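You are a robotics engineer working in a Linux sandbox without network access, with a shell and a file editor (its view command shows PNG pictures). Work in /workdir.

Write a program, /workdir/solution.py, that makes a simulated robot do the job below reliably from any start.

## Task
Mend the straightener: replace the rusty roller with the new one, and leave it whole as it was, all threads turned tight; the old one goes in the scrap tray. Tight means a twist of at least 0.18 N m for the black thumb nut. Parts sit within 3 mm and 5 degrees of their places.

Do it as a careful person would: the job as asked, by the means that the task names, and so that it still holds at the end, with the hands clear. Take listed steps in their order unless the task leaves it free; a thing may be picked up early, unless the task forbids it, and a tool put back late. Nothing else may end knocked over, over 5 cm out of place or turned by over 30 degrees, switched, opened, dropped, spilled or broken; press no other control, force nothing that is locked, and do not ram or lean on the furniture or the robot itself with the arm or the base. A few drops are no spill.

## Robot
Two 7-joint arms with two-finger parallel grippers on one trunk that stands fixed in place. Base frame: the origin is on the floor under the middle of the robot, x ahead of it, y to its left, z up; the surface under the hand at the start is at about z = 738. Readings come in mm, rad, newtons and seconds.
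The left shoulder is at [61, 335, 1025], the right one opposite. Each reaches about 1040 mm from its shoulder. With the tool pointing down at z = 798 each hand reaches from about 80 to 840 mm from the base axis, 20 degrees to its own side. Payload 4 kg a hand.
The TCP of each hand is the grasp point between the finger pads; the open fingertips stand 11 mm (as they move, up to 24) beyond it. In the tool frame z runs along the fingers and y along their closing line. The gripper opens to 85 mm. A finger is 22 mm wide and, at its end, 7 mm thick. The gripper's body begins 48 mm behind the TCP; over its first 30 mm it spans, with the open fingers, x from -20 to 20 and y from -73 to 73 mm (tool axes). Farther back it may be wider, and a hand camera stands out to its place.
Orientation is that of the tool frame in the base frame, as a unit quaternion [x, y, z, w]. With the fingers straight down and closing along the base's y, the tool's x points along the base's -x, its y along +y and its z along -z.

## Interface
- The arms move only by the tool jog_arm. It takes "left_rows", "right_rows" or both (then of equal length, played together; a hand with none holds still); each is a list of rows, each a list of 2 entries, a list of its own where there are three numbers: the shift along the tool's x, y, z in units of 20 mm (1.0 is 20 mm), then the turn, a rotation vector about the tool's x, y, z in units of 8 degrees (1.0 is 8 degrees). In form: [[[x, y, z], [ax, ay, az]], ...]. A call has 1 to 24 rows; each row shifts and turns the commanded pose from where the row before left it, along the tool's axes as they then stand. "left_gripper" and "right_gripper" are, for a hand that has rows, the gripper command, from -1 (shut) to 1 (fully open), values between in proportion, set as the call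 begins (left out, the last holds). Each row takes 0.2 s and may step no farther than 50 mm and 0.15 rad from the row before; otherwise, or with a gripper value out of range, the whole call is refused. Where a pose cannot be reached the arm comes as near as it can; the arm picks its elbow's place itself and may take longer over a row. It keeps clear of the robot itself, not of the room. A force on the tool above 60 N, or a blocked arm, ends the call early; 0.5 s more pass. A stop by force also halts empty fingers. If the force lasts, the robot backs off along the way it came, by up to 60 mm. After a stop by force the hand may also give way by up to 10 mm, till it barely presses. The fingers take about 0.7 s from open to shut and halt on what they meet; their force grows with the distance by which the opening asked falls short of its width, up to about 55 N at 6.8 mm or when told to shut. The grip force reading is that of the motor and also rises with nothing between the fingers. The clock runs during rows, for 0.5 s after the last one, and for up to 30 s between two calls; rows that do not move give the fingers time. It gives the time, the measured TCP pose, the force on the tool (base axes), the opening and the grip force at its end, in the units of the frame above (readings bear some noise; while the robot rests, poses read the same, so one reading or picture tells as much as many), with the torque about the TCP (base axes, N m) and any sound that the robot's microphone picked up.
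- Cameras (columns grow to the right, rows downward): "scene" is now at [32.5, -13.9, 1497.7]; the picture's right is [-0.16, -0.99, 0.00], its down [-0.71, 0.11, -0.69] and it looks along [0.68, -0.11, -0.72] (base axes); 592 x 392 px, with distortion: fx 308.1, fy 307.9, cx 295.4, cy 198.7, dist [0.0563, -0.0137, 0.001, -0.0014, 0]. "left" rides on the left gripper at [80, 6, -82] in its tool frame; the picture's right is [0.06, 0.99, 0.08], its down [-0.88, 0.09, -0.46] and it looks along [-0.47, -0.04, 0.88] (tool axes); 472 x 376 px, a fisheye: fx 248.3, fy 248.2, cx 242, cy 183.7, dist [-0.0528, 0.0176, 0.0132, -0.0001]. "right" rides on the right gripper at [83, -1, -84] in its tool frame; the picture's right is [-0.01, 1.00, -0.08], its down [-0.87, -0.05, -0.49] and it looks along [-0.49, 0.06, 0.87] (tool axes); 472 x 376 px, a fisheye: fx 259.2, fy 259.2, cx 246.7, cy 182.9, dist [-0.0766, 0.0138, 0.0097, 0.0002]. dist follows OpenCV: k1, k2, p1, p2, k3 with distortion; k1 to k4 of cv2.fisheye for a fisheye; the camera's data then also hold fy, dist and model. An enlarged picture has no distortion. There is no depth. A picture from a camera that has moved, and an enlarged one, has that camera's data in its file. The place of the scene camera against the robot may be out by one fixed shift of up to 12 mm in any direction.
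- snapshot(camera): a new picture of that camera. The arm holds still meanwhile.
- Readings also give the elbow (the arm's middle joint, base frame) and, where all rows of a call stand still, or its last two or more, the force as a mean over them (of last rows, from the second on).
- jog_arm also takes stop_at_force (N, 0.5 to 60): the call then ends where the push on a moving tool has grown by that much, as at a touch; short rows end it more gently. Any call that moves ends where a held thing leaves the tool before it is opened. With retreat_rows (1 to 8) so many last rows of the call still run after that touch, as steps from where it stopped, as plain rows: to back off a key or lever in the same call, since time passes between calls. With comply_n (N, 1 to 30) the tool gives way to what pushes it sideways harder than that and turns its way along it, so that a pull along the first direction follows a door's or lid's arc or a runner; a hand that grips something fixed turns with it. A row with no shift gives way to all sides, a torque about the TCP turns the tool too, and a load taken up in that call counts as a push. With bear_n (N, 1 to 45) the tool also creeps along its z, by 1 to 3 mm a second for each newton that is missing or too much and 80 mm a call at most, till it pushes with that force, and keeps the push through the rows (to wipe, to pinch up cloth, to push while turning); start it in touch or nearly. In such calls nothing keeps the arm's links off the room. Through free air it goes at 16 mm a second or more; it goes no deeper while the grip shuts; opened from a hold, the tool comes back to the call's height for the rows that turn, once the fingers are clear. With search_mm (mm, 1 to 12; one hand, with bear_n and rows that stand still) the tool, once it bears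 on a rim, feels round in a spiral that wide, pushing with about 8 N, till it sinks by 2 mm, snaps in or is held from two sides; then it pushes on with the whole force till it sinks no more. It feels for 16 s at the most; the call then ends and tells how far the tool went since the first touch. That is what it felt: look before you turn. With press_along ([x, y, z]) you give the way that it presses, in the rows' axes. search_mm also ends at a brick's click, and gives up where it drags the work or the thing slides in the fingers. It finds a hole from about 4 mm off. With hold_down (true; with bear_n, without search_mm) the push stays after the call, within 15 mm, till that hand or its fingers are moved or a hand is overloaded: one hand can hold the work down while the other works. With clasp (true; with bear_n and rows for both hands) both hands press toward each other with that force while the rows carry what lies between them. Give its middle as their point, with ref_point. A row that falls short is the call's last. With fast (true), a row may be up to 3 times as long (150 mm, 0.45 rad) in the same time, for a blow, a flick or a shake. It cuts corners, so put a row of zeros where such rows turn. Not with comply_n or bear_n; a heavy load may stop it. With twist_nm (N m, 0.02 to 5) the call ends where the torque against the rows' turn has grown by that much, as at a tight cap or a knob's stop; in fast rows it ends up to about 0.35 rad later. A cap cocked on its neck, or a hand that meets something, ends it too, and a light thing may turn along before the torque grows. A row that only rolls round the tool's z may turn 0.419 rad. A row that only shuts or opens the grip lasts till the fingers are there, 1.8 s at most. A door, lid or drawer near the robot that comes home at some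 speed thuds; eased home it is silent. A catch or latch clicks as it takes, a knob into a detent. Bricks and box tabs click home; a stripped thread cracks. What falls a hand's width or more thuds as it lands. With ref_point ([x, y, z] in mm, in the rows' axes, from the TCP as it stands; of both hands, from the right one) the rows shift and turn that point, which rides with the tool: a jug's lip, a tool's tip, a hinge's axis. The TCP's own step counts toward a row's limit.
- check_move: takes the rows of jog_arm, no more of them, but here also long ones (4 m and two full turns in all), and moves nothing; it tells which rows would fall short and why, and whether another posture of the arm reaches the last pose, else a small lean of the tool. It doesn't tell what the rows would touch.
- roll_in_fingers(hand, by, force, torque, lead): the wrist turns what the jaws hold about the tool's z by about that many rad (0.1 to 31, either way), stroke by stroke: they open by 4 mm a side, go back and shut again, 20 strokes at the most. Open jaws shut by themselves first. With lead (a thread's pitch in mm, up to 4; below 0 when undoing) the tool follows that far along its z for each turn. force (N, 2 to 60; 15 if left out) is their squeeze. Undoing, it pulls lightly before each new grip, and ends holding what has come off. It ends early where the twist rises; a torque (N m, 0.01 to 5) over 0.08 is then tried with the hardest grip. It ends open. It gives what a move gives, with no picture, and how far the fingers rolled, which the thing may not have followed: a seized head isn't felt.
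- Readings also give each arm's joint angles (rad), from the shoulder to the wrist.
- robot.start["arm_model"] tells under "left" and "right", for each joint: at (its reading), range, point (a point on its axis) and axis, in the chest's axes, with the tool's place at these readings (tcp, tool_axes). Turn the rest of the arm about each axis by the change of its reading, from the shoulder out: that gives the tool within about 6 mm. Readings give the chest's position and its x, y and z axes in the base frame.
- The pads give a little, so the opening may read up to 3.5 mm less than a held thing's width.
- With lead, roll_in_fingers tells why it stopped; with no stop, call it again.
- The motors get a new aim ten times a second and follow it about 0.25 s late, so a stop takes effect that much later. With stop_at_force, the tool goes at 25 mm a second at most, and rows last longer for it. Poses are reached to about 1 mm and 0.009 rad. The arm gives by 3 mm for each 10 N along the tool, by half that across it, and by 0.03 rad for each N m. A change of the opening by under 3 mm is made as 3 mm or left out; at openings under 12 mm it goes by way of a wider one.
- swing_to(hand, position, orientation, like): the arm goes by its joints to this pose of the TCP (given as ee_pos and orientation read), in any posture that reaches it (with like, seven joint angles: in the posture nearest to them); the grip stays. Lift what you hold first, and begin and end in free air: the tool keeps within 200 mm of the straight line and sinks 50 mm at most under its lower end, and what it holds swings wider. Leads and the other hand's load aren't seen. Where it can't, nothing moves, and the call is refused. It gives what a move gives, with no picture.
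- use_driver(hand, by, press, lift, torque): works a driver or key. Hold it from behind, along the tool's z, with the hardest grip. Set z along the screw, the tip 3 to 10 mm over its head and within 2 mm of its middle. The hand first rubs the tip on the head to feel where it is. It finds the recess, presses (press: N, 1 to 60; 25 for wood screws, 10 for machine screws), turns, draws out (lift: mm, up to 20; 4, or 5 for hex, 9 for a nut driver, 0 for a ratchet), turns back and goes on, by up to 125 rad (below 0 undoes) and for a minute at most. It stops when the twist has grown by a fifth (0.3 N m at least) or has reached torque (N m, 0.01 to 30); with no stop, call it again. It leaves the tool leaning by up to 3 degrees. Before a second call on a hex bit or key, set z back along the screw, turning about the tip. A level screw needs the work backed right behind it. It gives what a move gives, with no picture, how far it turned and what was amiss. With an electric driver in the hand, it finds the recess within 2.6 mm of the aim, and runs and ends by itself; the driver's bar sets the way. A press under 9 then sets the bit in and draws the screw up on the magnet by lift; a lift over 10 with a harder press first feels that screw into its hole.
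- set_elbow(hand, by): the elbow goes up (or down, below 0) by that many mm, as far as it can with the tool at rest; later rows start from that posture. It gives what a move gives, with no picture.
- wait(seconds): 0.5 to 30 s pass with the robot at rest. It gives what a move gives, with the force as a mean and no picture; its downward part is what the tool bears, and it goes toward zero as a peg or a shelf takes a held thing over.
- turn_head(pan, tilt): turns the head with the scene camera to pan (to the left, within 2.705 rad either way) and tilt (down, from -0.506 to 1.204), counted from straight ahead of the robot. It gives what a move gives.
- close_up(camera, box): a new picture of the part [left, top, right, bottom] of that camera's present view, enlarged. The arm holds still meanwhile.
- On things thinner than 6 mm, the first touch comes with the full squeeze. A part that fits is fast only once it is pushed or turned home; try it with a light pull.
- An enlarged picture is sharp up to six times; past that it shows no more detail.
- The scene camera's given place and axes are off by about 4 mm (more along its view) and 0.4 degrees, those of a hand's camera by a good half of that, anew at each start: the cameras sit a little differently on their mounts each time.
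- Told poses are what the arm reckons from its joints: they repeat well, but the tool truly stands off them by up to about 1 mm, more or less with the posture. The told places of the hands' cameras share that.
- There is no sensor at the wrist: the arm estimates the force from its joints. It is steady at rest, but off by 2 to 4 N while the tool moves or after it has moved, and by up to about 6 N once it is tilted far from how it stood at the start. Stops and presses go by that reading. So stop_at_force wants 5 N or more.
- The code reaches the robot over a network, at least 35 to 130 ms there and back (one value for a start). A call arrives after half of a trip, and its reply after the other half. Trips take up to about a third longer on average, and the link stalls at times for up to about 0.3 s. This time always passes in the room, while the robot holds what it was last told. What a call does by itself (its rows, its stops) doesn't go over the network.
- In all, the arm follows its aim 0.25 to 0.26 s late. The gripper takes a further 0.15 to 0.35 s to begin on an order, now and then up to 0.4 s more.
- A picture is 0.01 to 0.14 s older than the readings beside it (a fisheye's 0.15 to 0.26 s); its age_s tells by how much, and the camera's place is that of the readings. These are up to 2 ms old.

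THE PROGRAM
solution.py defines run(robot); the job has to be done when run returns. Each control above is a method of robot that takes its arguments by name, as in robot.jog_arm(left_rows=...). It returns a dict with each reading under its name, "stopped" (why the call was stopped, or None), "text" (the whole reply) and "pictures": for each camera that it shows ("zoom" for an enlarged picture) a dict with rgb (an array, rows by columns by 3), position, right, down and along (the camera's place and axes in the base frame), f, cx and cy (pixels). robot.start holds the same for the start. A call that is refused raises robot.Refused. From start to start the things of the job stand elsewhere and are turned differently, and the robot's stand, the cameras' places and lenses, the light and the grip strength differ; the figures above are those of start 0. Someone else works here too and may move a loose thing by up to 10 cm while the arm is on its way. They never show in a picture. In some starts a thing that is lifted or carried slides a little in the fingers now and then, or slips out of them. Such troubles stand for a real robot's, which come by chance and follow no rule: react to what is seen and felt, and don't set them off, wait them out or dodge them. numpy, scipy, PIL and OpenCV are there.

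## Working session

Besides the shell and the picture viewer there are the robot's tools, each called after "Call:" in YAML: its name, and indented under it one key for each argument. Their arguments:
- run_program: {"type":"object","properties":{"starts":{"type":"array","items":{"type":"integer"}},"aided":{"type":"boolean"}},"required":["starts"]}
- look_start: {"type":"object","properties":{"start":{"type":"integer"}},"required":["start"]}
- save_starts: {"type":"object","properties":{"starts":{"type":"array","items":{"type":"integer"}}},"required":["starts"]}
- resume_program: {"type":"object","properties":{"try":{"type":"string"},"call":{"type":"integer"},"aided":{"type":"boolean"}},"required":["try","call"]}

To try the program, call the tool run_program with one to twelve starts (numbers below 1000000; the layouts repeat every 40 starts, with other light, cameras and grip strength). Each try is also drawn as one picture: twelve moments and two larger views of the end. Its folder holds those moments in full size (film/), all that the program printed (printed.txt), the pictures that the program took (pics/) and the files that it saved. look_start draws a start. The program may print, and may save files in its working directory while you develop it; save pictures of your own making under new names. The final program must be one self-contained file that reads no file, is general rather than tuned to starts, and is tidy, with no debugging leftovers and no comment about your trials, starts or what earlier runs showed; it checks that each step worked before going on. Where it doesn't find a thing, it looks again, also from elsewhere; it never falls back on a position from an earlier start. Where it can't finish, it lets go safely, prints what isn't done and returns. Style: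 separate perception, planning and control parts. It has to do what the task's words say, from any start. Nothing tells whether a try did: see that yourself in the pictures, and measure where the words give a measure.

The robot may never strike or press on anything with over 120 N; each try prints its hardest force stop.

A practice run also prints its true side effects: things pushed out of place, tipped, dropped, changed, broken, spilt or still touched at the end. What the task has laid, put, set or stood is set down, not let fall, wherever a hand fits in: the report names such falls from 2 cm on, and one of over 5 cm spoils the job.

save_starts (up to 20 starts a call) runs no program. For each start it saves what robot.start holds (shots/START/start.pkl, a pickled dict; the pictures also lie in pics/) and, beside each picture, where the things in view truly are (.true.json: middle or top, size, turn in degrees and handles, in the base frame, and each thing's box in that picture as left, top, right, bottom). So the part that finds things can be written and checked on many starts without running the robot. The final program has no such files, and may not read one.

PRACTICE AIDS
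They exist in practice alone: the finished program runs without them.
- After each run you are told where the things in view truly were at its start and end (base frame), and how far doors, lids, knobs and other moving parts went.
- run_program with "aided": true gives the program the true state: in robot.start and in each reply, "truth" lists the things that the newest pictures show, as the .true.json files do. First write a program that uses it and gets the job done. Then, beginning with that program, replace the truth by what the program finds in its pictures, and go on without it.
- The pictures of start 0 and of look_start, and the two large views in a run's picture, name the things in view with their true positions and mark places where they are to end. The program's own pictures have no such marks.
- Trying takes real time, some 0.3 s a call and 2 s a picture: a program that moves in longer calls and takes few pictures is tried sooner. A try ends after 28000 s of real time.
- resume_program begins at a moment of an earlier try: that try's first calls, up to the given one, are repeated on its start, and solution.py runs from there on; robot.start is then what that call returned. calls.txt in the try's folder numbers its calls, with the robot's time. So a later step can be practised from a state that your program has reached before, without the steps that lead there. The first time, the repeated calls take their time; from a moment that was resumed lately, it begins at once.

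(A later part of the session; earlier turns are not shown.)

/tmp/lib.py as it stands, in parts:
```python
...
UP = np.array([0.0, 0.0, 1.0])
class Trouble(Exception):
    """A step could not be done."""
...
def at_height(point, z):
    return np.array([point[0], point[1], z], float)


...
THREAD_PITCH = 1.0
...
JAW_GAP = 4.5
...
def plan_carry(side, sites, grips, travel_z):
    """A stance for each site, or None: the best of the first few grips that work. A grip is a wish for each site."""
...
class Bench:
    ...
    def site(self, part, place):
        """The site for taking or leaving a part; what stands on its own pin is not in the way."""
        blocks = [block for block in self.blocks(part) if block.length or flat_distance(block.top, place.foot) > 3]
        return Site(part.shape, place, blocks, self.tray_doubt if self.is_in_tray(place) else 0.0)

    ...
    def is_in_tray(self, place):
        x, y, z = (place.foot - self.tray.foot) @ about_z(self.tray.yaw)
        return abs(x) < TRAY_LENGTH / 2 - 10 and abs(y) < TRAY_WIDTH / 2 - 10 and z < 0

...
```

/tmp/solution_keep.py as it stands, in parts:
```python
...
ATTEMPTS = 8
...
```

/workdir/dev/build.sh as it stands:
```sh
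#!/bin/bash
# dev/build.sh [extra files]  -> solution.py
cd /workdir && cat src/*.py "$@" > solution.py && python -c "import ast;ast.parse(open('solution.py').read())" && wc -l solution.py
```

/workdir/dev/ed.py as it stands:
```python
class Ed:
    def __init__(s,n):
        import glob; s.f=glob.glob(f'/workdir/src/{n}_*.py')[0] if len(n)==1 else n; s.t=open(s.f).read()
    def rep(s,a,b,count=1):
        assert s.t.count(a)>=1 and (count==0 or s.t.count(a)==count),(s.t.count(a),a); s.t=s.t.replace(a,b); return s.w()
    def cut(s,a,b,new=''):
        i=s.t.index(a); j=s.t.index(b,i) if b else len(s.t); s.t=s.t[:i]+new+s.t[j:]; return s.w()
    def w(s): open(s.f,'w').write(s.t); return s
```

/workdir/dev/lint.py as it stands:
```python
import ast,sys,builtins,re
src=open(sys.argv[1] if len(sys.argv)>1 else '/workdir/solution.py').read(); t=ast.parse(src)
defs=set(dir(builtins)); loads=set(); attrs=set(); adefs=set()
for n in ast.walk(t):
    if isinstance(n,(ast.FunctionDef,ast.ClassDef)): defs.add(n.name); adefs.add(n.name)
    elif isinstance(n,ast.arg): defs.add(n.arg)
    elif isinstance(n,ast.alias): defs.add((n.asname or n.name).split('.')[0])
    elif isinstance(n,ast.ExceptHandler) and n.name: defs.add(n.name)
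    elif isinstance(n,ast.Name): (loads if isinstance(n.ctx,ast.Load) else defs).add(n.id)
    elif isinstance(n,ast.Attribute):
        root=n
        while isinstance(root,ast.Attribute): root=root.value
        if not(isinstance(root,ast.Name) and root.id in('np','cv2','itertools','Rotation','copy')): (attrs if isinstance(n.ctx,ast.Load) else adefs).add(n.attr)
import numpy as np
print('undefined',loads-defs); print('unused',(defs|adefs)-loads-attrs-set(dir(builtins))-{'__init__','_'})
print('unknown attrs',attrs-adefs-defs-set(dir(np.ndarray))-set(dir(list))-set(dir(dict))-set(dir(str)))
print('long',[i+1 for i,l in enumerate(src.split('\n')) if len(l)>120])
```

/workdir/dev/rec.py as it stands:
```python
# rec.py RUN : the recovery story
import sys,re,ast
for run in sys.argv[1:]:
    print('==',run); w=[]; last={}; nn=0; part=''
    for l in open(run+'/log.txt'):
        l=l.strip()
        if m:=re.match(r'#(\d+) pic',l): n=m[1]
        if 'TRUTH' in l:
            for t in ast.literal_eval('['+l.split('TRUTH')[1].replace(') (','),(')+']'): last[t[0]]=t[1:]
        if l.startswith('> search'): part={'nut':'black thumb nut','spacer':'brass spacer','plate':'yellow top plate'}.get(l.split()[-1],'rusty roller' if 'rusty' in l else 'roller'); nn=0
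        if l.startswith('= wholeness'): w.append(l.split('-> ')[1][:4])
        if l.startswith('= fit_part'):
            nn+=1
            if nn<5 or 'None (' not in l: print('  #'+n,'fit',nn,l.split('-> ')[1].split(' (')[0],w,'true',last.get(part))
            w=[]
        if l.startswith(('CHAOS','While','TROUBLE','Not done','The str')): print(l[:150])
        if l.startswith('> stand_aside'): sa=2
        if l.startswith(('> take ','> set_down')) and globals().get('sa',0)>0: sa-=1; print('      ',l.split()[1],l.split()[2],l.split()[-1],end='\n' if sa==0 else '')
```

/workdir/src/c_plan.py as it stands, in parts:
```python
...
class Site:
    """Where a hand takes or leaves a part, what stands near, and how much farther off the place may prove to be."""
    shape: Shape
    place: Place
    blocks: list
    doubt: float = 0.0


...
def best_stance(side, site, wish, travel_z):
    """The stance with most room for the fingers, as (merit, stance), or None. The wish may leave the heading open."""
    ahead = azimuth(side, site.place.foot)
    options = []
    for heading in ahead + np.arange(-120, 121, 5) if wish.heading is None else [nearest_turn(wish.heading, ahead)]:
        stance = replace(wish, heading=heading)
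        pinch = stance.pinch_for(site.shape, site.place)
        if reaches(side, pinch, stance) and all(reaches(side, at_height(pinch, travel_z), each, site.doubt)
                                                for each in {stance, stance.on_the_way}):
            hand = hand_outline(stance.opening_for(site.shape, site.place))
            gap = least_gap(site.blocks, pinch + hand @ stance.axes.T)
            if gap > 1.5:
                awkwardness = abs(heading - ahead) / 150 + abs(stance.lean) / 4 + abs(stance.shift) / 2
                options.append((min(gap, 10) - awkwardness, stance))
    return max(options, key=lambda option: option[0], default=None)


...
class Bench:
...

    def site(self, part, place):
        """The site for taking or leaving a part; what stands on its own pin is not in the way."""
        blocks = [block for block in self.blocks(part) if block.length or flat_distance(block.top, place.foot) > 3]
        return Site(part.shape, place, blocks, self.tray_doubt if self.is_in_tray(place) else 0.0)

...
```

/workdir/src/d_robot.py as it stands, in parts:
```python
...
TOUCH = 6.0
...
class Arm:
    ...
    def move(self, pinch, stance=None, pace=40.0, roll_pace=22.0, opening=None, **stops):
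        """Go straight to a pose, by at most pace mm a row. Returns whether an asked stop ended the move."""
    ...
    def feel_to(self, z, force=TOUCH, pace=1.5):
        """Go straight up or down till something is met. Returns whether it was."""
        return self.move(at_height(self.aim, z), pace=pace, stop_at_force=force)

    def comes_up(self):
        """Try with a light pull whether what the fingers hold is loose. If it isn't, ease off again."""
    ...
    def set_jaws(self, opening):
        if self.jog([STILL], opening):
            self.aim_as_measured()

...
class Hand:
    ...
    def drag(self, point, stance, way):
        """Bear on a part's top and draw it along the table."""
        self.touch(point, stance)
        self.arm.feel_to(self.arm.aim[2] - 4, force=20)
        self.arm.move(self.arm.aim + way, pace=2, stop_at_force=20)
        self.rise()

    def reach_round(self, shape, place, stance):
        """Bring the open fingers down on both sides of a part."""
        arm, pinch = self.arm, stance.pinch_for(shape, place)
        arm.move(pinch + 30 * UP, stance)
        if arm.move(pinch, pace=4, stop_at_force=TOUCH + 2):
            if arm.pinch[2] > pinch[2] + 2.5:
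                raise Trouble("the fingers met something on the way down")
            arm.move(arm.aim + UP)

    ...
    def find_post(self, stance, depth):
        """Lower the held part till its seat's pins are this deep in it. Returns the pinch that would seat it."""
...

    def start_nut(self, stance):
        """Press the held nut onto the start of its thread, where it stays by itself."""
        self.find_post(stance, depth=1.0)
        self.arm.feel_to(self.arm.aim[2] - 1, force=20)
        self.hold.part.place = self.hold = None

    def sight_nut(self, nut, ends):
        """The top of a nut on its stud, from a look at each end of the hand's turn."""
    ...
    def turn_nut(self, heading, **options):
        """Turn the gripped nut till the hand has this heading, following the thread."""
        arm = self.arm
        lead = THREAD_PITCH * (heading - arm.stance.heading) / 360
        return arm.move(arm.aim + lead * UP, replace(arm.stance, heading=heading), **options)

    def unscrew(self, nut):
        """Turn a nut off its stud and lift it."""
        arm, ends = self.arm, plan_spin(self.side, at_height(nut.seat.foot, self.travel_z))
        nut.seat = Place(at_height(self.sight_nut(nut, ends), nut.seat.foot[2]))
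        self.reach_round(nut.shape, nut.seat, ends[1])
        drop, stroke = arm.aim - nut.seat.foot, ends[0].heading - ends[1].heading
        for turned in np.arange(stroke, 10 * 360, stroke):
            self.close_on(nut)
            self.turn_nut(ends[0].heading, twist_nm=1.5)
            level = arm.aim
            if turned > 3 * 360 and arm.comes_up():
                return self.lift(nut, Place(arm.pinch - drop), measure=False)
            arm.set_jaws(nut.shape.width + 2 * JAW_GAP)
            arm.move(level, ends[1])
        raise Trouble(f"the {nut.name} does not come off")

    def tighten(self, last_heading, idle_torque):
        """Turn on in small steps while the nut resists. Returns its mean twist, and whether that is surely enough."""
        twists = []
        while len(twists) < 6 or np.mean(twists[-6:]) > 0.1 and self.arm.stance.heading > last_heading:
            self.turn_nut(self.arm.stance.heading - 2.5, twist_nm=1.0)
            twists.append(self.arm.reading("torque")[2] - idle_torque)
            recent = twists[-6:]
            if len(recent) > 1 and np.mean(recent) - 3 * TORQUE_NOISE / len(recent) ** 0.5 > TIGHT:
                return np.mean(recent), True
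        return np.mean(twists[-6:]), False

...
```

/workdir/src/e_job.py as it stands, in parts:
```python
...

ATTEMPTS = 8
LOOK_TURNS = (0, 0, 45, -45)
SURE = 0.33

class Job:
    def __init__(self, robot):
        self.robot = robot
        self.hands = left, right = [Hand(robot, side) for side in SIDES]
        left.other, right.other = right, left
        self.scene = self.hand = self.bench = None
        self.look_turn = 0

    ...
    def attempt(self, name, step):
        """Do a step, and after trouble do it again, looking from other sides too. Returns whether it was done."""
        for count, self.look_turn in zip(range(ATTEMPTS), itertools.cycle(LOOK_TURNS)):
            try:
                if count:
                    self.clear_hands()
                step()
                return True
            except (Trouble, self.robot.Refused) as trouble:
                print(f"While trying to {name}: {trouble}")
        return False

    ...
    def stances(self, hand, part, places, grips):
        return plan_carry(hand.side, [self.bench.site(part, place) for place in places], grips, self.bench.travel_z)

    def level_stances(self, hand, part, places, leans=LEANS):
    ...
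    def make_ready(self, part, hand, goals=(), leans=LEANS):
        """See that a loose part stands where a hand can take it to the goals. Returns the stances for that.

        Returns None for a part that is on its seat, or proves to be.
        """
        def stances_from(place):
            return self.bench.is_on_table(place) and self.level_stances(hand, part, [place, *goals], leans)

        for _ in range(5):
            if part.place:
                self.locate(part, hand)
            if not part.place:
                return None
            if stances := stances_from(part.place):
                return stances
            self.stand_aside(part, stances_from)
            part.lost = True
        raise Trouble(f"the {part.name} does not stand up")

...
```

```bash
cd /workdir && for r in 017_start10 017_start12 017_start7 020_start20 021_start21 021_start27 022_start34 023_start10 024_start2 025_start20; do echo "== $r: $(tail -1 runs/$r/printed.txt | cut -c1-60)"; grep -E -B1 "^While trying to (take|put) the top plate.*left the tool" runs/$r/log.txt | grep " mv " | cut -c1-90;  grep -E -A60 "^While trying to (take|put) the top plate.*left the tool" runs/$r/log.txt | grep -E "= (fit_part|inspect)" | sed 's/.*\(fit_part\|inspect\).*->/   \1/' | cut -c1-90 | grep -v None | head -3; done; dev/py dev/rec.py runs/025_start23 | cut -c1-160 | tail -32 | head -20
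```

```text
== 017_start10: Not done: take its spacer off; put the rusty roller in the s
      #164 357s mv [569.9 -65.4 852. ] S(86,-0) e [ 0.  -0.4  0.1] [ 0.1 -0.2  0. ] F [-1.
   inspect P([594.18 -64.25 734.57],-94.41) (0.1s)
== 017_start12: The straightener is mended.
    #270 497s mv [ 422.4 -226.4  853.2] S(103,-0) e [0.1 0.3 0.9] [-0.1  0.   0. ] F [ 0.8
   inspect P([ 423.74 -226.74  737.73],-76.49) (0.1s)
== 017_start7: The straightener is mended.
    #173 370s mv [ 607.9 -147.3  832. ] S(83,0) e [ 0.3  0.8 -0.5] [-0.2 -0.  -0. ] F [-0.
    #303 546s mv [ 468.6 -266.5  860.1] S(83,-0) e [-0.4 -0.  -0.9] [-0.  0.  0.] F [ 0.5 
   inspect P([ 469.85 -265.71  736.6 ],-96.26) (0.1s)
== 020_start20: Not done: take the top plate off; find the rusty roller; fin
     #216 431s mv [507.3 -74.3 863.2] S(81,0) e [-0.1  0.4  0.9] [-0.2  0.1  0.1] F [ 0.8 
      #281 522s mv [ 493.2 -132.6  863.2] S(-99,-0) e [ 1.   0.2 -0.4] [ 0.1  0.  -0. ] F 
      #531 962s mv [ 492.4 -132.5  863.2] S(80,0) e [-0.  -0.1 -0.6] [0.1 0.  0. ] F [-1. 
   fit_part P([545.56 -85.99 742.8 ],-100.19) (0.3s)
   inspect P([546.38 -86.61 742.8 ],-100.12) (0.1s)
   fit_part P([ 493.09 -131.62  742.8 ],-98.76) (0.3s)
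== 021_start21: The straightener is mended.
    #191 429s mv [694.  -24.2 825.2] S(101,0) e [-0.1  0.  -1.3] [ 0.  0. -0.] F [1.7 0.6 
   inspect P([693.94 -24.34 793.42],-78.46) (0.1s)
== 021_start27: The straightener is mended.
     #156 324s mv [499.9 -47.4 865.7] S(94,0) e [ 0.2 -0.6  0.3] [-0.2  0.1  0.1] F [-0.5 
   fit_part P([502.92 -48.04 742.19],-85.18) (0.3s)
   inspect P([502.66 -47.8  742.19],-85.14) (0.1s)
== 022_start34: The straightener is mended.
    #162 347s mv [681.3 -31.2 825.3] S(94,0) e [ 0.3 -0.9 -0.4] [ 0.2 -0.   0. ] F [ 0.9 -
    #291 528s mv [390.7 -99.3 852.8] S(93,0) e [-0.   0.9  0.6] [ 0.1 -0.   0. ] F [-0.4 -
     #318 569s mv [680.3 -33.1 852.8] S(-74,-0) e [-18.1  -4.4  -1.1] [ -0.1  -0.1 -12.8] 
   inspect P([681.47 -31.56 793.82],-86.25) (0.1s)
   fit_part P([440.01 -99.58 735.43],90.04) (0.3s)
   inspect P([438.6  -99.51 735.43],90.08) (0.1s)
== 023_start10: Not done: take its spacer off; put the rusty roller in the s
    #171 366s mv [694.2 -73.9 850.8] S(86,0) e [0.9 0.1 1.8] [ 0. -0.  0.] F [-0.5  0.2 -1
   inspect P([694.41 -74.34 791.79],-93.61) (0.1s)
== 024_start2: The straightener is mended.
    #477 788s mv [ 578.1 -231.5  845. ] S(99,0) e [0.2 0.1 0.1] [-0.3 -0.  -0. ] F [-0.8  
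    #554 888s mv [ 581.6 -228.3  845. ] S(99,0) e [-0.4  0.2 -0.3] [ 0.2 -0.   0. ] F [0.1
   inspect P([ 687.88 -122.29  787.6 ],-81.1) (0.1s)
   fit_part [1.00,P([ 578.45 -232.28  732.3 ],-81.45)] (0.3s)
   inspect P([ 578.36 -232.52  732.3 ],-81.43) (0.1s)
== 025_start20: The straightener is mended.
    #435 692s mv [549.2  23.3 863.3] S(80,-0) e [0.1 0.  0.3] [-0.  0.  0.] F [ 1.1 -1.1  
   fit_part [1.00,P([550.54  25.87 743.31],-99.83)] (0.3s)
   inspect P([551.2   25.98 743.31],-99.8) (0.1s)
  #225 fit 4 None ['0.05', '0.10'] true ((664.0, -34.0, 741.0), 163.0, 180)
       set_down right S(17,0)
CHAOS drop second thumb nut at 0.47 [ 592. -220.  855.]
While trying to take the second thumb nut off: dropped
  #320 fit 1 [0.45,P([ 590.58 -213.95  731.83],None)] ['0.45', '0.45'] true ((590.0, -215.0, 741.0), -33.0, 0)
CHAOS drop top plate at 0.07 [ 697. -147.  854.]
While trying to take the top plate off: dropped
  #350 fit 1 None [] true ((637.0, -133.0, 749.0), -101.0, 150)
  #365 fit 2 None [] true ((637.0, -133.0, 749.0), -101.0, 150)
  #377 fit 3 None [] true ((637.0, -133.0, 749.0), -101.0, 150)
While trying to take the top plate off: the top plate is not seen
  #418 fit 1 None [] true ((637.0, -133.0, 749.0), -101.0, 150)
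  #433 fit 2 [1.00,P([ 708.42 -148.65  785.21],-101.17)] [] true ((637.0, -133.0, 749.0), -101.0, 150)
       take right S(-101,0)While trying to take the top plate off: the top plate is not in the fingers
  #452 fit 1 None [] true ((637.0, -133.0, 749.0), -101.0, 150)
  #467 fit 2 None [] true ((637.0, -133.0, 749.0), -101.0, 150)
  #479 fit 3 None [] true ((637.0, -133.0, 749.0), -101.0, 150)
While trying to take the top plate off: the top plate is not seen
  #519 fit 1 None [] true ((637.0, -133.0, 749.0), -101.0, 150)
  #534 fit 2 None [] true ((637.0, -133.0, 749.0), -101.0, 150)
```

```bash
cd /workdir && rm -rf src_v4 && cp -r src src_v4 && dev/py - <<'E'
from ed import Ed
d=Ed('d')
d.rep('''    def start_nut(self, stance):
        """Press the held nut onto the start of its thread, where it stays by itself."""
        self.find_post(stance, depth=1.0)
        self.arm.feel_to(self.arm.aim[2] - 1, force=20)
        self.hold.part.place = self.hold = None

''','')
d.rep('''    def tighten(self, last_heading''','''    def start_nut(self, ends):
        """Press the held nut onto its stud and give it a first turn; a light pull shows that it has caught."""
        arm, nut = self.arm, self.hold.part
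        self.find_post(ends[0], depth=1.0)
        arm.feel_to(arm.aim[2] - 1, force=20)
        self.turn_nut(ends[1].heading, roll_pace=14, twist_nm=0.3)
        level = arm.aim
        if arm.comes_up():
            raise Trouble(f"the {nut.name} has not caught its thread")
        nut.place = self.hold = None
        self.turn_back(nut, level, ends[0])

    def tighten(self, last_heading''')
d.rep('''    def unscrew(self, nut):''','''    def turn_back(self, nut, pinch, stance):
        """Open the fingers round a nut and bring them to the start of the next stroke."""
        self.arm.set_jaws(nut.shape.width + 2 * JAW_GAP)
        self.arm.move(pinch, stance)

    def unscrew(self, nut):''')
d.rep('''            arm.set_jaws(nut.shape.width + 2 * JAW_GAP)
            arm.move(level, ends[1])
''','''            self.turn_back(nut, level, ends[1])
''')
d.rep('''            arm.set_jaws(nut.shape.width + 2 * JAW_GAP)
            arm.move(at_height(axis, max(axis[2] - THREAD_PITCH * turned / 360, lowest)), ends[0])
''','''            self.turn_back(nut, at_height(axis, max(axis[2] - THREAD_PITCH * turned / 360, lowest)), ends[0])
''')
d.rep('''        arm.move(pinch + 30 * UP, stance)
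        if arm.move(pinch, pace=4, stop_at_force=TOUCH + 2):
''','''        if (arm.move(pinch + 30 * UP, stance, pace=5, stop_at_force=2 * TOUCH)
                or arm.move(pinch, pace=4, stop_at_force=TOUCH + 2)):
''')
d.rep('''        self.arm.feel_to(self.arm.aim[2] - 4, force=20)
        self.arm.move(self.arm.aim + way, pace=2, stop_at_force=20)
''','''        self.arm.feel_to(self.arm.aim[2] - 7, force=25)
        self.arm.move(self.arm.aim + way, pace=2, stop_at_force=25)
''')
c=Ed('c')
c.rep('''    """Where a hand takes or leaves a part, what stands near, and how much farther off the place may prove to be."""
    shape: Shape
    place: Place
    blocks: list
    doubt: float = 0.0
''','''    """Where a hand takes or leaves a part, and what stands near.

    The doubt is how much farther off the place may prove to be; the turn is the hand's favoured one from ahead.
    """
    shape: Shape
    place: Place
    blocks: list
    doubt: float = 0.0
    turn: float = 0.0
''')
c.rep('abs(heading - ahead) / 150','abs(heading - ahead - site.turn) / 150')
c.rep('def site(self, part, place):','def site(self, part, place, turn=0.0):')
c.rep('self.tray_doubt if self.is_in_tray(place) else 0.0)','self.tray_doubt if self.is_in_tray(place) else 0.0, turn)')
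e=Ed('e')
e.rep('''ATTEMPTS = 8
LOOK_TURNS = (0, 0, 45, -45)
''','''ATTEMPT_TURNS = (0, 0, 45, -45, 0, 80, -80, 0)
''')
e.rep('''after trouble do it again, looking from other sides too.''','''after trouble do it again, with the hand turned other ways too.''')
e.rep('for count, self.look_turn in zip(range(ATTEMPTS), itertools.cycle(LOOK_TURNS)):','for count, self.turn in enumerate(ATTEMPT_TURNS):')
e.rep('self.look_turn','self.turn',0)
e.rep('''        return plan_carry(hand.side, [self.bench.site(part, place) for place in places], grips, self.bench.travel_z)
''','''        sites = [self.bench.site(part, place, self.turn) for place in places]
        return plan_carry(hand.side, sites, grips, self.bench.travel_z)
''')
e.rep('does not stand up")','does not come to lie where it can be taken")')
E
dev/build.sh && python dev/lint.py && dev/build.sh dev/shim.py
```

```text
1719 solution.py
undefined set()
unused {'run'}
unknown attrs {'as_rotvec', 'fun', 'jog_arm', 'Refused', 'apply', 'close_up', 'wait', 'swing_to', 'snapshot', 'as_matrix', 'turn_head'}
long [1442]
1794 solution.py
```

```bash
cd /workdir && dev/py - <<'E'
from ed import Ed
e=Ed('e')
e.rep('hand.start_nut(ends[0])','hand.start_nut(ends)')
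e.rep('after trouble do it again, with the hand turned other ways too.','after trouble again, with the hand turned other ways too.')
Ed('d').rep('14 if turned < 4 * 360 else 7','14 if turned < 3 * 360 else 7')
E
dev/build.sh && python dev/lint.py && dev/build.sh dev/shim.py
```

```text
1719 solution.py
undefined set()
unused {'run'}
unknown attrs {'apply', 'as_rotvec', 'Refused', 'wait', 'swing_to', 'close_up', 'turn_head', 'fun', 'jog_arm', 'as_matrix', 'snapshot'}
long []
1794 solution.py
```

Call:
run_program:
  starts: [21,10,15,18,34,37,16,2,3,8,13,29]
  aided: true

```text
start 21: the program ran to its end; ended at 1095 s after 549 calls; force stops 0; side effects: none; picture: runs/027_start21/film.png
truly, at the start (base frame, mm): roller middle [578.0, -167.0, 742.0], turned -108.0 degrees; roller middle [674.0, 1.0, 775.0], turned -78.0 degrees; roller middle [685.0, -55.0, 775.0], turned -78.0 degrees; yellow top plate middle [694.0, -24.0, 799.0], turned -78.0 degrees; black thumb nut middle [676.0, 61.0, 814.0], turned -78.0 degrees; black thumb nut middle [711.0, -109.0, 814.0], turned -78.0 degrees; scrap top [559.0, 150.0, 739.0], turned -99.0 degrees; scrap tray middle [559.0, 150.0, 749.0], turned -99.0 degrees
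truly, at the end (base frame, mm): roller middle [697.0, 35.0, 775.0], turned -41.0 degrees; roller middle [708.0, -21.0, 775.0], turned -78.0 degrees; roller middle [720.0, -76.0, 775.0], turned -78.0 degrees; roller middle [674.0, 1.0, 775.0], turned -78.0 degrees; brass spacer middle [674.0, 1.0, 787.0], turned -78.0 degrees; roller middle [685.0, -55.0, 775.0], turned -78.0 degrees; brass spacer middle [685.0, -55.0, 787.0], turned -78.0 degrees; yellow top plate middle [694.0, -24.0, 799.0], turned -78.0 degrees; black thumb nut middle [676.0, 61.0, 814.0], turned -55.0 degrees; black thumb nut middle [711.0, -109.0, 814.0], turned 111.0 degrees; rusty roller middle [559.0, 150.0, 746.0], turned -121.0 degrees; scrap top [559.0, 150.0, 739.0], turned -99.0 degrees
While trying to put the top plate on: stopped in row 3 (right hand): the held thing left the tool; the commanded pose is now the measured one
The first thumb nut is down and tight with 0.38 N m.
The second thumb nut is down and tight with 0.51 N m.
The straightener is mended.

start 10: the program ran to its end; ended at 972 s after 500 calls; force stops 0; side effects: none; picture: runs/027_start10/film.png
truly, at the start (base frame, mm): roller middle [643.0, -232.0, 741.0], turned 94.0 degrees; roller middle [682.0, -44.0, 773.0], turned -94.0 degrees; roller middle [678.0, -100.0, 773.0], turned -94.0 degrees; brass spacer middle [678.0, -100.0, 786.0], turned -94.0 degrees; yellow top plate middle [694.0, -73.0, 798.0], turned -94.0 degrees; black thumb nut middle [700.0, 13.0, 812.0], turned -94.0 degrees; black thumb nut middle [689.0, -159.0, 814.0], turned 129.0 degrees; scrap top [676.0, 172.0, 738.0], turned -110.0 degrees; scrap tray middle [676.0, 172.0, 749.0], turned -110.0 degrees
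truly, at the end (base frame, mm): roller middle [706.0, -130.0, 773.0], turned 176.0 degrees; roller middle [682.0, -44.0, 773.0], turned -94.0 degrees; brass spacer middle [682.0, -44.0, 786.0], turned -94.0 degrees; roller middle [678.0, -100.0, 773.0], turned -94.0 degrees; brass spacer middle [678.0, -100.0, 786.0], turned -94.0 degrees; yellow top plate middle [694.0, -73.0, 798.0], turned -94.0 degrees; black thumb nut middle [700.0, 13.0, 812.0], turned -18.0 degrees; black thumb nut middle [689.0, -159.0, 812.0], turned -52.0 degrees; rusty roller middle [676.0, 173.0, 745.0], turned -123.0 degrees; scrap top [676.0, 172.0, 738.0], turned -110.0 degrees
While trying to put the rusty roller in the scrap tray: the rusty roller is not in the fingers
The first thumb nut is down and tight with 0.41 N m.
The second thumb nut is down and tight with 0.40 N m.
The straightener is mended.

start 15: the program ran to its end; ended at 1380 s after 744 calls; force stops 0; side effects: none; picture: runs/027_start15/film.png
truly, at the start (base frame, mm): roller middle [540.0, -86.0, 750.0], turned 21.0 degrees; roller middle [666.0, 5.0, 780.0], turned -84.0 degrees; roller middle [671.0, -48.0, 780.0], turned -84.0 degrees; yellow top plate middle [682.0, -20.0, 803.0], turned -84.0 degrees; black thumb nut middle [674.0, 61.0, 818.0], turned 121.0 degrees; black thumb nut middle [691.0, -102.0, 817.0], turned -84.0 degrees; scrap top [727.0, 295.0, 746.0], turned -84.0 degrees; scrap tray middle [727.0, 295.0, 757.0], turned -84.0 degrees
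truly, at the end (base frame, mm): roller middle [696.0, -19.0, 780.0], turned 0.0 degrees; roller middle [701.0, -72.0, 780.0], turned -84.0 degrees; roller middle [666.0, 5.0, 780.0], turned -84.0 degrees; brass spacer middle [666.0, 5.0, 792.0], turned -84.0 degrees; roller middle [671.0, -48.0, 780.0], turned -84.0 degrees; brass spacer middle [671.0, -48.0, 792.0], turned -84.0 degrees; yellow top plate middle [683.0, -20.0, 803.0], turned -84.0 degrees; black thumb nut middle [674.0, 61.0, 817.0], turned -60.0 degrees; black thumb nut middle [691.0, -102.0, 817.0], turned -22.0 degrees; rusty roller middle [729.0, 295.0, 753.0], turned -7.0 degrees; scrap top [727.0, 295.0, 746.0], turned -84.0 degrees
While trying to screw the first thumb nut tight: the first thumb nut slid in the fingers
While trying to screw the first thumb nut tight: the first thumb nut slid in the fingers
While trying to screw the first thumb nut tight: the first thumb nut slid in the fingers
The first thumb nut is down and tight with 0.44 N m.
While trying to screw the second thumb nut tight: the second thumb nut slid in the fingers
The second thumb nut is down and tight with 0.39 N m.
The straightener is mended.

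start 18: the program ran to its end; ended at 887 s after 478 calls; force stops 0; side effects: none; picture: runs/027_start18/film.png
truly, at the start (base frame, mm): roller middle [614.0, -153.0, 754.0], turned 134.0 degrees; roller middle [577.0, -7.0, 784.0], turned -86.0 degrees; yellow top plate middle [589.0, 20.0, 807.0], turned -86.0 degrees; black thumb nut middle [584.0, 100.0, 821.0], turned -150.0 degrees; black thumb nut middle [594.0, -60.0, 821.0], turned 70.0 degrees; rusty roller middle [574.0, 45.0, 784.0], turned -86.0 degrees; scrap top [695.0, 267.0, 751.0], turned -44.0 degrees; scrap tray middle [695.0, 267.0, 761.0], turned -44.0 degrees; leaflet middle [759.0, -80.0, 875.0], turned -85.0 degrees
truly, at the end (base frame, mm): roller middle [602.0, 21.0, 784.0], turned -86.0 degrees; roller middle [606.0, -31.0, 784.0], turned -86.0 degrees; roller middle [574.0, 45.0, 784.0], turned 118.0 degrees; brass spacer middle [574.0, 45.0, 796.0], turned -91.0 degrees; roller middle [577.0, -7.0, 784.0], turned -86.0 degrees; brass spacer middle [577.0, -7.0, 796.0], turned -86.0 degrees; yellow top plate middle [589.0, 21.0, 807.0], turned -86.0 degrees; black thumb nut middle [584.0, 100.0, 820.0], turned -117.0 degrees; black thumb nut middle [594.0, -60.0, 820.0], turned -64.0 degrees; rusty roller middle [697.0, 269.0, 758.0], turned 13.0 degrees; scrap top [695.0, 267.0, 751.0], turned -44.0 degrees
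The first thumb nut is down and tight with 0.38 N m.
The second thumb nut is down and tight with 0.37 N m.
The straightener is mended.

start 34: the program ran to its end; ended at 913 s after 485 calls; force stops 0; side effects: none; picture: runs/027_start34/film.png
truly, at the start (base frame, mm): roller middle [628.0, -165.0, 743.0], turned 7.0 degrees; roller middle [664.0, -5.0, 775.0], turned -86.0 degrees; brass spacer middle [664.0, -5.0, 788.0], turned -86.0 degrees; roller middle [668.0, -60.0, 775.0], turned -86.0 degrees; yellow top plate middle [680.0, -32.0, 800.0], turned -86.0 degrees; black thumb nut middle [675.0, 54.0, 815.0], turned -128.0 degrees; black thumb nut middle [686.0, -117.0, 815.0], turned -74.0 degrees; scrap top [580.0, 188.0, 740.0], turned -99.0 degrees; scrap tray middle [580.0, 188.0, 750.0], turned -99.0 degrees
truly, at the end (base frame, mm): roller middle [695.0, -31.0, 775.0], turned -5.0 degrees; roller middle [698.0, -86.0, 775.0], turned -86.0 degrees; roller middle [664.0, -5.0, 775.0], turned -86.0 degrees; brass spacer middle [664.0, -5.0, 788.0], turned -86.0 degrees; roller middle [668.0, -60.0, 775.0], turned -86.0 degrees; brass spacer middle [668.0, -60.0, 788.0], turned -86.0 degrees; yellow top plate middle [681.0, -31.0, 799.0], turned -86.0 degrees; black thumb nut middle [675.0, 54.0, 814.0], turned -122.0 degrees; black thumb nut middle [686.0, -117.0, 814.0], turned -94.0 degrees; rusty roller middle [582.0, 189.0, 747.0], turned -47.0 degrees; scrap top [580.0, 188.0, 740.0], turned -99.0 degrees
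While trying to take the top plate off: stopped in row 8 (right hand): the held thing left the tool; the commanded pose is now the measured one
The first thumb nut is down and tight with 0.38 N m.
The second thumb nut is down and tight with 0.38 N m.
The straightener is mended.

start 37: the program ran to its end; ended at 859 s after 463 calls; force stops 0; side effects: none; picture: runs/027_start37/film.png
truly, at the start (base frame, mm): roller middle [680.0, -24.0, 755.0], turned -74.0 degrees; brass spacer middle [602.0, -93.0, 801.0], turned -93.0 degrees; roller middle [599.0, -150.0, 788.0], turned -93.0 degrees; yellow top plate middle [615.0, -123.0, 813.0], turned -93.0 degrees; black thumb nut middle [620.0, -35.0, 829.0], turned 132.0 degrees; black thumb nut middle [610.0, -211.0, 830.0], turned -165.0 degrees; rusty roller middle [602.0, -93.0, 788.0], turned -93.0 degrees; scrap top [585.0, 91.0, 751.0], turned -61.0 degrees; scrap tray middle [585.0, 91.0, 762.0], turned -61.0 degrees
truly, at the end (base frame, mm): roller middle [626.0, -181.0, 788.0], turned -93.0 degrees; roller middle [602.0, -93.0, 788.0], turned -72.0 degrees; brass spacer middle [602.0, -93.0, 801.0], turned -94.0 degrees; roller middle [599.0, -150.0, 788.0], turned -93.0 degrees; brass spacer middle [599.0, -150.0, 801.0], turned -93.0 degrees; yellow top plate middle [616.0, -123.0, 813.0], turned -93.0 degrees; black thumb nut middle [620.0, -35.0, 828.0], turned 10.0 degrees; black thumb nut middle [610.0, -211.0, 828.0], turned 77.0 degrees; rusty roller middle [585.0, 92.0, 759.0], turned -54.0 degrees; scrap top [585.0, 91.0, 751.0], turned -61.0 degrees
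The first thumb nut is down and tight with 0.42 N m.
While trying to screw the second thumb nut tight: the second thumb nut is not in the fingers
The second thumb nut is down and tight with 0.39 N m.
The straightener is mended.

start 16: the program ran to its end; ended at 812 s after 430 calls; force stops 0; side effects: none; picture: runs/027_start16/film.png
truly, at the start (base frame, mm): roller middle [772.0, -356.0, 739.0], turned 38.0 degrees; roller middle [608.0, -188.0, 771.0], turned -93.0 degrees; roller middle [605.0, -243.0, 771.0], turned -93.0 degrees; brass spacer middle [605.0, -243.0, 783.0], turned -93.0 degrees; yellow top plate middle [621.0, -216.0, 795.0], turned -93.0 degrees; black thumb nut middle [625.0, -131.0, 810.0], turned -74.0 degrees; black thumb nut middle [617.0, -301.0, 811.0], turned 34.0 degrees; scrap top [582.0, 59.0, 736.0], turned -86.0 degrees; scrap tray middle [582.0, 59.0, 746.0], turned -86.0 degrees
truly, at the end (base frame, mm): roller middle [632.0, -272.0, 771.0], turned -93.0 degrees; roller middle [608.0, -188.0, 771.0], turned -93.0 degrees; brass spacer middle [608.0, -188.0, 783.0], turned -93.0 degrees; roller middle [605.0, -243.0, 771.0], turned -93.0 degrees; brass spacer middle [605.0, -243.0, 783.0], turned -93.0 degrees; yellow top plate middle [620.0, -216.0, 795.0], turned -93.0 degrees; black thumb nut middle [625.0, -131.0, 809.0], turned 33.0 degrees; black thumb nut middle [617.0, -301.0, 809.0], turned -92.0 degrees; rusty roller middle [583.0, 61.0, 743.0], turned -129.0 degrees; scrap top [582.0, 59.0, 736.0], turned -86.0 degrees
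While trying to put the new roller on: the fingers met something on the way down
The first thumb nut is down and tight with 0.38 N m.
The second thumb nut is down and tight with 0.38 N m.
The straightener is mended.

start 2: the program ran to its end; ended at 912 s after 479 calls; force stops 0; side effects: none; picture: runs/027_start2/film.png
truly, at the start (base frame, mm): roller middle [815.0, -249.0, 739.0], turned -138.0 degrees; roller middle [669.0, -99.0, 769.0], turned -81.0 degrees; roller middle [676.0, -151.0, 769.0], turned -81.0 degrees; yellow top plate middle [686.0, -123.0, 793.0], turned -81.0 degrees; black thumb nut middle [674.0, -43.0, 806.0], turned -81.0 degrees; black thumb nut middle [698.0, -204.0, 807.0], turned 122.0 degrees; scrap top [796.0, 185.0, 736.0], turned -86.0 degrees; scrap tray middle [796.0, 185.0, 747.0], turned -86.0 degrees
truly, at the end (base frame, mm): roller middle [692.0, -69.0, 769.0], turned -81.0 degrees; roller middle [700.0, -121.0, 769.0], turned -129.0 degrees; roller middle [707.0, -173.0, 769.0], turned -81.0 degrees; roller middle [669.0, -99.0, 769.0], turned -81.0 degrees; brass spacer middle [669.0, -99.0, 781.0], turned -81.0 degrees; roller middle [676.0, -151.0, 769.0], turned -81.0 degrees; brass spacer middle [676.0, -151.0, 781.0], turned -81.0 degrees; yellow top plate middle [686.0, -122.0, 793.0], turned -81.0 degrees; black thumb nut middle [674.0, -43.0, 806.0], turned 82.0 degrees; black thumb nut middle [698.0, -204.0, 806.0], turned 51.0 degrees; rusty roller middle [797.0, 187.0, 743.0], turned -17.0 degrees; scrap top [796.0, 185.0, 736.0], turned -86.0 degrees
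The first thumb nut is down and tight with 0.38 N m.
The second thumb nut is down and tight with 0.37 N m.
The straightener is mended.

start 3: the program ran to its end; ended at 984 s after 490 calls; force stops 0; side effects: none; picture: runs/027_start3/film.png
truly, at the start (base frame, mm): roller middle [588.0, -109.0, 772.0], turned -97.0 degrees; roller middle [645.0, -242.0, 739.0], turned -63.0 degrees; yellow top plate middle [599.0, -139.0, 798.0], turned -97.0 degrees; black thumb nut middle [610.0, -51.0, 813.0], turned 68.0 degrees; black thumb nut middle [589.0, -227.0, 814.0], turned 135.0 degrees; rusty roller middle [581.0, -166.0, 772.0], turned -97.0 degrees; scrap top [678.0, 137.0, 735.0], turned -108.0 degrees; scrap tray middle [678.0, 137.0, 746.0], turned -108.0 degrees
truly, at the end (base frame, mm): roller middle [607.0, -198.0, 772.0], turned -97.0 degrees; roller middle [588.0, -109.0, 772.0], turned -97.0 degrees; brass spacer middle [588.0, -109.0, 785.0], turned -97.0 degrees; roller middle [581.0, -167.0, 772.0], turned -64.0 degrees; brass spacer middle [581.0, -166.0, 785.0], turned -97.0 degrees; yellow top plate middle [600.0, -139.0, 798.0], turned -97.0 degrees; black thumb nut middle [610.0, -51.0, 812.0], turned -95.0 degrees; black thumb nut middle [589.0, -227.0, 812.0], turned 171.0 degrees; rusty roller middle [680.0, 137.0, 743.0], turned -2.0 degrees; scrap top [678.0, 137.0, 735.0], turned -108.0 degrees
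The first thumb nut is down and tight with 0.37 N m.
The second thumb nut is down and tight with 0.44 N m.
The straightener is mended.

start 8: the program ran to its end; ended at 903 s after 463 calls; force stops 0; side effects: none; picture: runs/027_start8/film.png
truly, at the start (base frame, mm): roller middle [765.0, -178.0, 754.0], turned 103.0 degrees; roller middle [652.0, -184.0, 784.0], turned -105.0 degrees; roller middle [638.0, -235.0, 784.0], turned -105.0 degrees; yellow top plate middle [658.0, -213.0, 807.0], turned -105.0 degrees; black thumb nut middle [679.0, -134.0, 822.0], turned 128.0 degrees; black thumb nut middle [638.0, -291.0, 821.0], turned -105.0 degrees; scrap top [803.0, 0.0, 751.0], turned -131.0 degrees
truly, at the end (base frame, mm): roller middle [671.0, -216.0, 784.0], turned -105.0 degrees; roller middle [658.0, -267.0, 784.0], turned -105.0 degrees; roller middle [652.0, -184.0, 784.0], turned -105.0 degrees; brass spacer middle [652.0, -184.0, 796.0], turned -105.0 degrees; roller middle [638.0, -235.0, 784.0], turned -105.0 degrees; brass spacer middle [638.0, -235.0, 796.0], turned -105.0 degrees; yellow top plate middle [658.0, -212.0, 807.0], turned -105.0 degrees; black thumb nut middle [679.0, -134.0, 821.0], turned -110.0 degrees; black thumb nut middle [638.0, -291.0, 821.0], turned -44.0 degrees; rusty roller middle [804.0, 0.0, 758.0], turned -100.0 degrees; scrap top [803.0, 0.0, 751.0], turned -131.0 degrees
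The first thumb nut is down and tight with 0.37 N m.
The second thumb nut is down and tight with 0.37 N m.
The straightener is mended.

start 13: the program ran to its end; ended at 1059 s after 559 calls; force stops 0; side effects: none; picture: runs/027_start13/film.png
truly, at the start (base frame, mm): roller middle [442.0, -250.0, 739.0], turned -175.0 degrees; roller middle [606.0, -95.0, 770.0], turned -92.0 degrees; roller middle [603.0, -149.0, 770.0], turned -92.0 degrees; yellow top plate middle [618.0, -123.0, 794.0], turned -92.0 degrees; black thumb nut middle [622.0, -40.0, 808.0], turned 172.0 degrees; black thumb nut middle [615.0, -206.0, 808.0], turned -92.0 degrees; scrap top [686.0, 201.0, 736.0], turned -117.0 degrees; scrap tray middle [686.0, 201.0, 747.0], turned -117.0 degrees
truly, at the end (base frame, mm): roller middle [632.0, -123.0, 770.0], turned 173.0 degrees; roller middle [630.0, -177.0, 770.0], turned -92.0 degrees; roller middle [605.0, -95.0, 770.0], turned -92.0 degrees; brass spacer middle [605.0, -95.0, 782.0], turned -92.0 degrees; roller middle [603.0, -149.0, 770.0], turned -92.0 degrees; brass spacer middle [603.0, -149.0, 782.0], turned -92.0 degrees; yellow top plate middle [619.0, -122.0, 794.0], turned -92.0 degrees; black thumb nut middle [622.0, -40.0, 808.0], turned -43.0 degrees; black thumb nut middle [615.0, -206.0, 808.0], turned -95.0 degrees; rusty roller middle [687.0, 202.0, 743.0], turned -9.0 degrees; scrap top [686.0, 201.0, 736.0], turned -117.0 degrees
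While trying to screw the first thumb nut tight: the first thumb nut is not in the fingers
The first thumb nut is down and tight with 0.40 N m.
The second thumb nut is down and tight with 0.37 N m.
The straightener is mended.

start 29: the program ran to its end; ended at 947 s after 473 calls; force stops 0; side effects: none; picture: runs/027_start29/film.png
truly, at the start (base frame, mm): roller middle [682.0, -117.0, 780.0], turned -77.0 degrees; roller middle [694.0, -170.0, 780.0], turned -77.0 degrees; yellow top plate middle [701.0, -140.0, 804.0], turned -77.0 degrees; black thumb nut middle [682.0, -60.0, 820.0], turned -137.0 degrees; black thumb nut middle [721.0, -220.0, 818.0], turned 129.0 degrees; scrap top [583.0, 99.0, 747.0], turned -91.0 degrees; scrap tray middle [583.0, 99.0, 757.0], turned -91.0 degrees
truly, at the end (base frame, mm): roller middle [682.0, -117.0, 780.0], turned -77.0 degrees; roller middle [694.0, -170.0, 780.0], turned -77.0 degrees; yellow top plate middle [702.0, -140.0, 804.0], turned -77.0 degrees; black thumb nut middle [682.0, -60.0, 818.0], turned -91.0 degrees; black thumb nut middle [721.0, -220.0, 818.0], turned 93.0 degrees; rusty roller middle [582.0, 99.0, 754.0], turned -128.0 degrees; scrap top [583.0, 99.0, 747.0], turned -91.0 degrees
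The first thumb nut is down and tight with 0.52 N m.
The second thumb nut is down and tight with 0.40 N m.
The straightener is mended.
```

```bash
cd /workdir && rm -rf src_v5 && cp -r src src_v5 && grep -E "seen_hold  ->|^While|> take .*nut|> start_nut" runs/027_start15/log.txt | tail -32 | cut -c1-140; echo; for s in 13 37 10; do echo == $s; grep -E "^While" -B14 -A40 runs/027_start$s/log.txt | grep -E "^While|> take |TRUTH|= fit_part| jaws " | cut -c1-190; done; echo == 16; grep -E "^While" -B4 runs/027_start16/log.txt | cut -c1-190
```

```text
While trying to screw the first thumb nut tight: the first thumb nut slid in the fingers
  > take right first thumb nut P([459.42  39.56 742.89],None) S(88,9)
    = seen_hold  -> Hold([-1.98 -0.16 12.67],None) (0.0s)
  > start_nut right [S(92,9),S(-28,9)]
     = seen_hold  -> Hold([-2.23 -0.01 12.63],None) (0.0s)
     = seen_hold  -> Hold([-1.72  0.14 12.71],None) (0.0s)
     = seen_hold  -> Hold([-0.78  0.38 12.86],None) (0.0s)
     = seen_hold  -> Hold([-0.75  0.51 12.86],None) (0.0s)
     = seen_hold  -> Hold([-1.64  0.41 12.72],None) (0.0s)
     = seen_hold  -> Hold([-1.76  0.27 12.7 ],None) (0.0s)
     = seen_hold  -> Hold([ 0.9   0.   13.12],None) (0.0s)
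While trying to screw the first thumb nut tight: the first thumb nut slid in the fingers
  > take right first thumb nut P([459.9   38.54 742.89],None) S(-2,9)
    = seen_hold  -> Hold([-1.61 -0.06 13.14],None) (0.0s)
  > start_nut right [S(92,9),S(-28,9)]
     = seen_hold  -> Hold([-2.16  0.35 13.06],None) (0.0s)
  > take right second thumb nut P([ 477.47 -124.42  742.89],None) S(26,0)
    = seen_hold  -> Hold([-0.18  0.1  11.71],None) (0.0s)
  > start_nut right [S(130,0),S(-90,0)]
     = seen_hold  -> Hold([ 0.16  0.2  11.71],None) (0.0s)
     = seen_hold  -> Hold([ 0.28  0.02 11.71],None) (0.0s)
     = seen_hold  -> Hold([ 1.43  0.28 11.71],None) (0.0s)
     = seen_hold  -> Hold([ 1.31  0.03 11.71],None) (0.0s)
     = seen_hold  -> Hold([ 1.7   0.24 11.71],None) (0.0s)
     = seen_hold  -> Hold([ 2.09  0.42 11.71],None) (0.0s)
     = seen_hold  -> Hold([ 1.85  0.14 11.71],None) (0.0s)
     = seen_hold  -> Hold([ 4.85  0.26 11.72],None) (0.0s)
While trying to screw the second thumb nut tight: the second thumb nut slid in the fingers
  > take right second thumb nut P([ 475.01 -126.98  742.89],None) S(26,0)
    = seen_hold  -> Hold([ 0.42 -0.25 11.11],None) (0.0s)
  > start_nut right [S(130,0),S(-90,0)]
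     = seen_hold  -> Hold([ 0.33  0.1  11.11],None) (0.0s)

== 13
  > take right first thumb nut P([405.2  -32.54 731.57],None) S(41,0)
   #340 621s jaws 0 w 0.0 49.5 F [ 0.3 -0.5  0.3] Tz -0.01 0.02 
While trying to screw the first thumb nut tight: the first thumb nut is not in the fingers
  #341 622s jaws 10 w 10.1 0.0 F [ 0.4 -0.5  0.3] Tz 0.02 -0.01 
     #346 pic right [223, 94, 302, 173] TRUTH ('black thumb nut', (498.0, -3.0, 741.0), -98.0, 0)
      = fit_part [view,view] nut [498.11, -3.2, 741.57] 731.57 -> [0.48,P([498.58  -3.3  731.57],None)] (4.7s)
  > take right first thumb nut P([497.81  -3.46 731.57],None) S(37,0)
== 37
  > take right second thumb nut P([ 394.93 -197.7   747.75],None) S(22,0)
   #361 657s jaws 0 w 0.0 31.8 F [-0.6  0.2 -1. ] Tz 0.14 0.15 
While trying to screw the second thumb nut tight: the second thumb nut is not in the fingers
  #362 659s jaws 10 w 10.1 0.0 F [-0.7  0.2 -1. ] Tz 0.15 0.14 
     #368 pic right [176, 76, 254, 154] TRUTH ('black thumb nut', (435.0, -251.0, 756.0), -164.0, 0)
      = fit_part [view,view] nut [436.51, -250.31, 757.75] 747.75 -> [0.47,P([ 436.56 -250.96  747.75],None)] (4.4s)
  > take right second thumb nut P([ 435.86 -250.49  747.75],None) S(12,0)
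== 10
      #208 pic left [205, 83, 293, 171] TRUTH ('rusty roller', (416.0, -101.0, 741.0), -159.0, 0)
  > take left rusty roller P([416.13 -99.61 733.35],None) S(-50,0)
   #212 445s jaws 0 w 0.0 48.2 F [-1.3 -0.6  0.2] Tz 0.11 0.11 
While trying to put the rusty roller in the scrap tray: the rusty roller is not in the fingers
  #213 446s jaws 10 w 9.9 0.1 F [-1.3 -0.6  0.3] Tz 0.11 0.11 
    #221 pic right [146, 31, 342, 227] TRUTH ('brass spacer', (491.0, -71.0, 739.0), -150.0, 0) ('rusty roller', (386.0, -56.0, 741.0), -160.0, 0)
     = fit_part [view,view] roller [386.14, -55.26, 743.35] 733.35 -> [1.00,P([385.44 -55.43 733.35],None)] (0.1s)
== 16
   #170 336s mv [ 772.4 -355.9  848. ] S(-2,3) e [-0.2 -0.2  0.2] [ 0.1 -0.   0.1] F [-2.3  1.8  0.6] Tz -0.25 w 38.8  
   > reach_round right roller P([ 772.43 -355.93  732.01],None) S(-2,3)
    #171 340s mv [ 772.4 -355.9  771.3] S(-2,3) e [ 0.   0.2 -0.4] [ 0.1 -0.   0.1] F [-0.2  0.8  1.2] Tz -0.09 w 38.8  
    #172 341s mv [ 772.4 -355.9  741.3] S(-2,3) e [ 0.   0.3 27. ] [ 0.1 -0.   0.1] F [-1.6  0.6  1.2] Tz -0.04 w 38.8 4 (right hand): the force on the tool changed by as much as  
While trying to put the new roller on: the fingers met something on the way down
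```

```bash
cd /workdir && grep -A22 -m1 "> start_nut" runs/027_start21/log.txt | cut -c1-170 | tail -12; grep -A22 -m1 "> screw_down" runs/027_start21/log.txt | grep " mv " | cut -c1-130
```

```text
    #346 674s mv [676.1  60.8 831.1] S(92,9) e [ 0.2 -0.4  1.3] [-0.2  0.1  0.2] F [0.8 1.1 2. ] Tz -0.04 w 24.3  [ 0.4  1.2 -0.6  0.4  0.5  1.4  1. ]
    #347 676s mv [676.1  60.8 821.1] S(92,9) e [ 0.1 -0.   2.5] [-0.2  0.1  0.2] F [-0.3  0.3  8.7] Tz -0.05 w 24.3  
   = find_post  -> [676.07, 60.79, 818.47] (0.0s)
   #348 677s mv [676.1  60.8 820.1] S(92,9) e [ 0.1 -0.   3.5] [-0.2  0.1  0.2] F [-0.1  0.4  8.8] Tz -0.04 w 24.3  
   #349 681s mv [676.1  60.8 819.7] S(-28,9) e [-0.1  0.6  3.5] [ 0.   0.1 -0.3] F [-0.8  1.4  5.2] Tz -0.14 w 24.3  
   #350 683s mv [676.1  60.8 826.2] S(-28,9) e [-0.1  0.6 -2.9] [-0.   0.1 -0. ] F [ 1.4  3.3 -0.4] Tz -0.16 w 24.3  
   #351 684s mv [676.1  60.8 819.7] S(-28,9) e [-0.1  0.6  3.5] [-0.   0.1 -0. ] F [-0.9  2.5  6.6] Tz -0.17 w 24.3  
   > turn_back right first thumb nut [676.07, 60.79, 819.73] S(92,9)
    #352 685s jaws 34 w 34.4 0.1 F [0.1 0.8 3. ] Tz -0.17 -0.21 
    #353 689s mv [676.1  60.8 819.7] S(92,9) e [-0.1 -1.   0.1] [ 0.1  0.  -0.3] F [0.7 1.6 1.5] Tz -0.09 w 34.4  [ 0.4  1.2 -0.6  0.5  0.4  1.4  1. ]
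  > screw_down right first thumb nut [S(92,9),S(-28,9)]
   #354 690s jaws 0 w 24.3 66.0 F [0.9 1.3 2.8] Tz -0.09 -0.03 
   #355 694s mv [676.   60.5 819.4] S(-28,9) e [-0.8  1.2 -0.2] [-0.2  0.   0.2] F [-2.4 -0.5  1.1] Tz -0.03 w 24.3  
    #357 699s mv [676.   60.5 819.4] S(92,9) e [-0.1 -0.1 -0.2] [0.2 0.  0.2] F [1.8 1.4 2.9] Tz -0.11 w 34.4  [ 0.4  1.3 -0.6  0.
   #359 705s mv [676.   60.5 819. ] S(-28,9) e [-0.5  0.8 -0.2] [ 0.1 -0.   0.2] F [1.2 0.6 3.2] Tz -0.01 w 24.3  
    #361 710s mv [676.   60.5 819.1] S(92,9) e [-0.2 -0.1 -0.4] [-0.1  0.2 -0.2] F [0.7 1.7 0.5] Tz -0.09 w 33.9  [ 0.4  1.2 -0.6 
   #363 715s mv [676.   60.5 818.6] S(-28,9) e [-0.1  0.9  0.2] [-0.2  0.2 -0. ] F [1.  2.6 0.3] Tz -0.34 w 24.3  
    #365 720s mv [676.   60.5 818.8] S(92,9) e [-0.   0.1 -0.5] [0.2 0.2 0. ] F [1.5 1.  1.7] Tz -0.08 w 33.9  [ 0.4  1.3 -0.6  0.
   #367 726s mv [676.   60.5 818.3] S(-28,9) e [-0.3  0.8  0.8] [ 0.3 -0.1 -0.1] F [0.6 4.1 2.2] Tz -0.08 w 24.3  
    #369 731s mv [676.   60.5 818.4] S(92,9) e [ 0.4  0.  -0.9] [-0.  -0.2 -0.2] F [2.6 2.8 2. ] Tz 0.0 w 34.4  [ 0.4  1.3 -0.6  0
```

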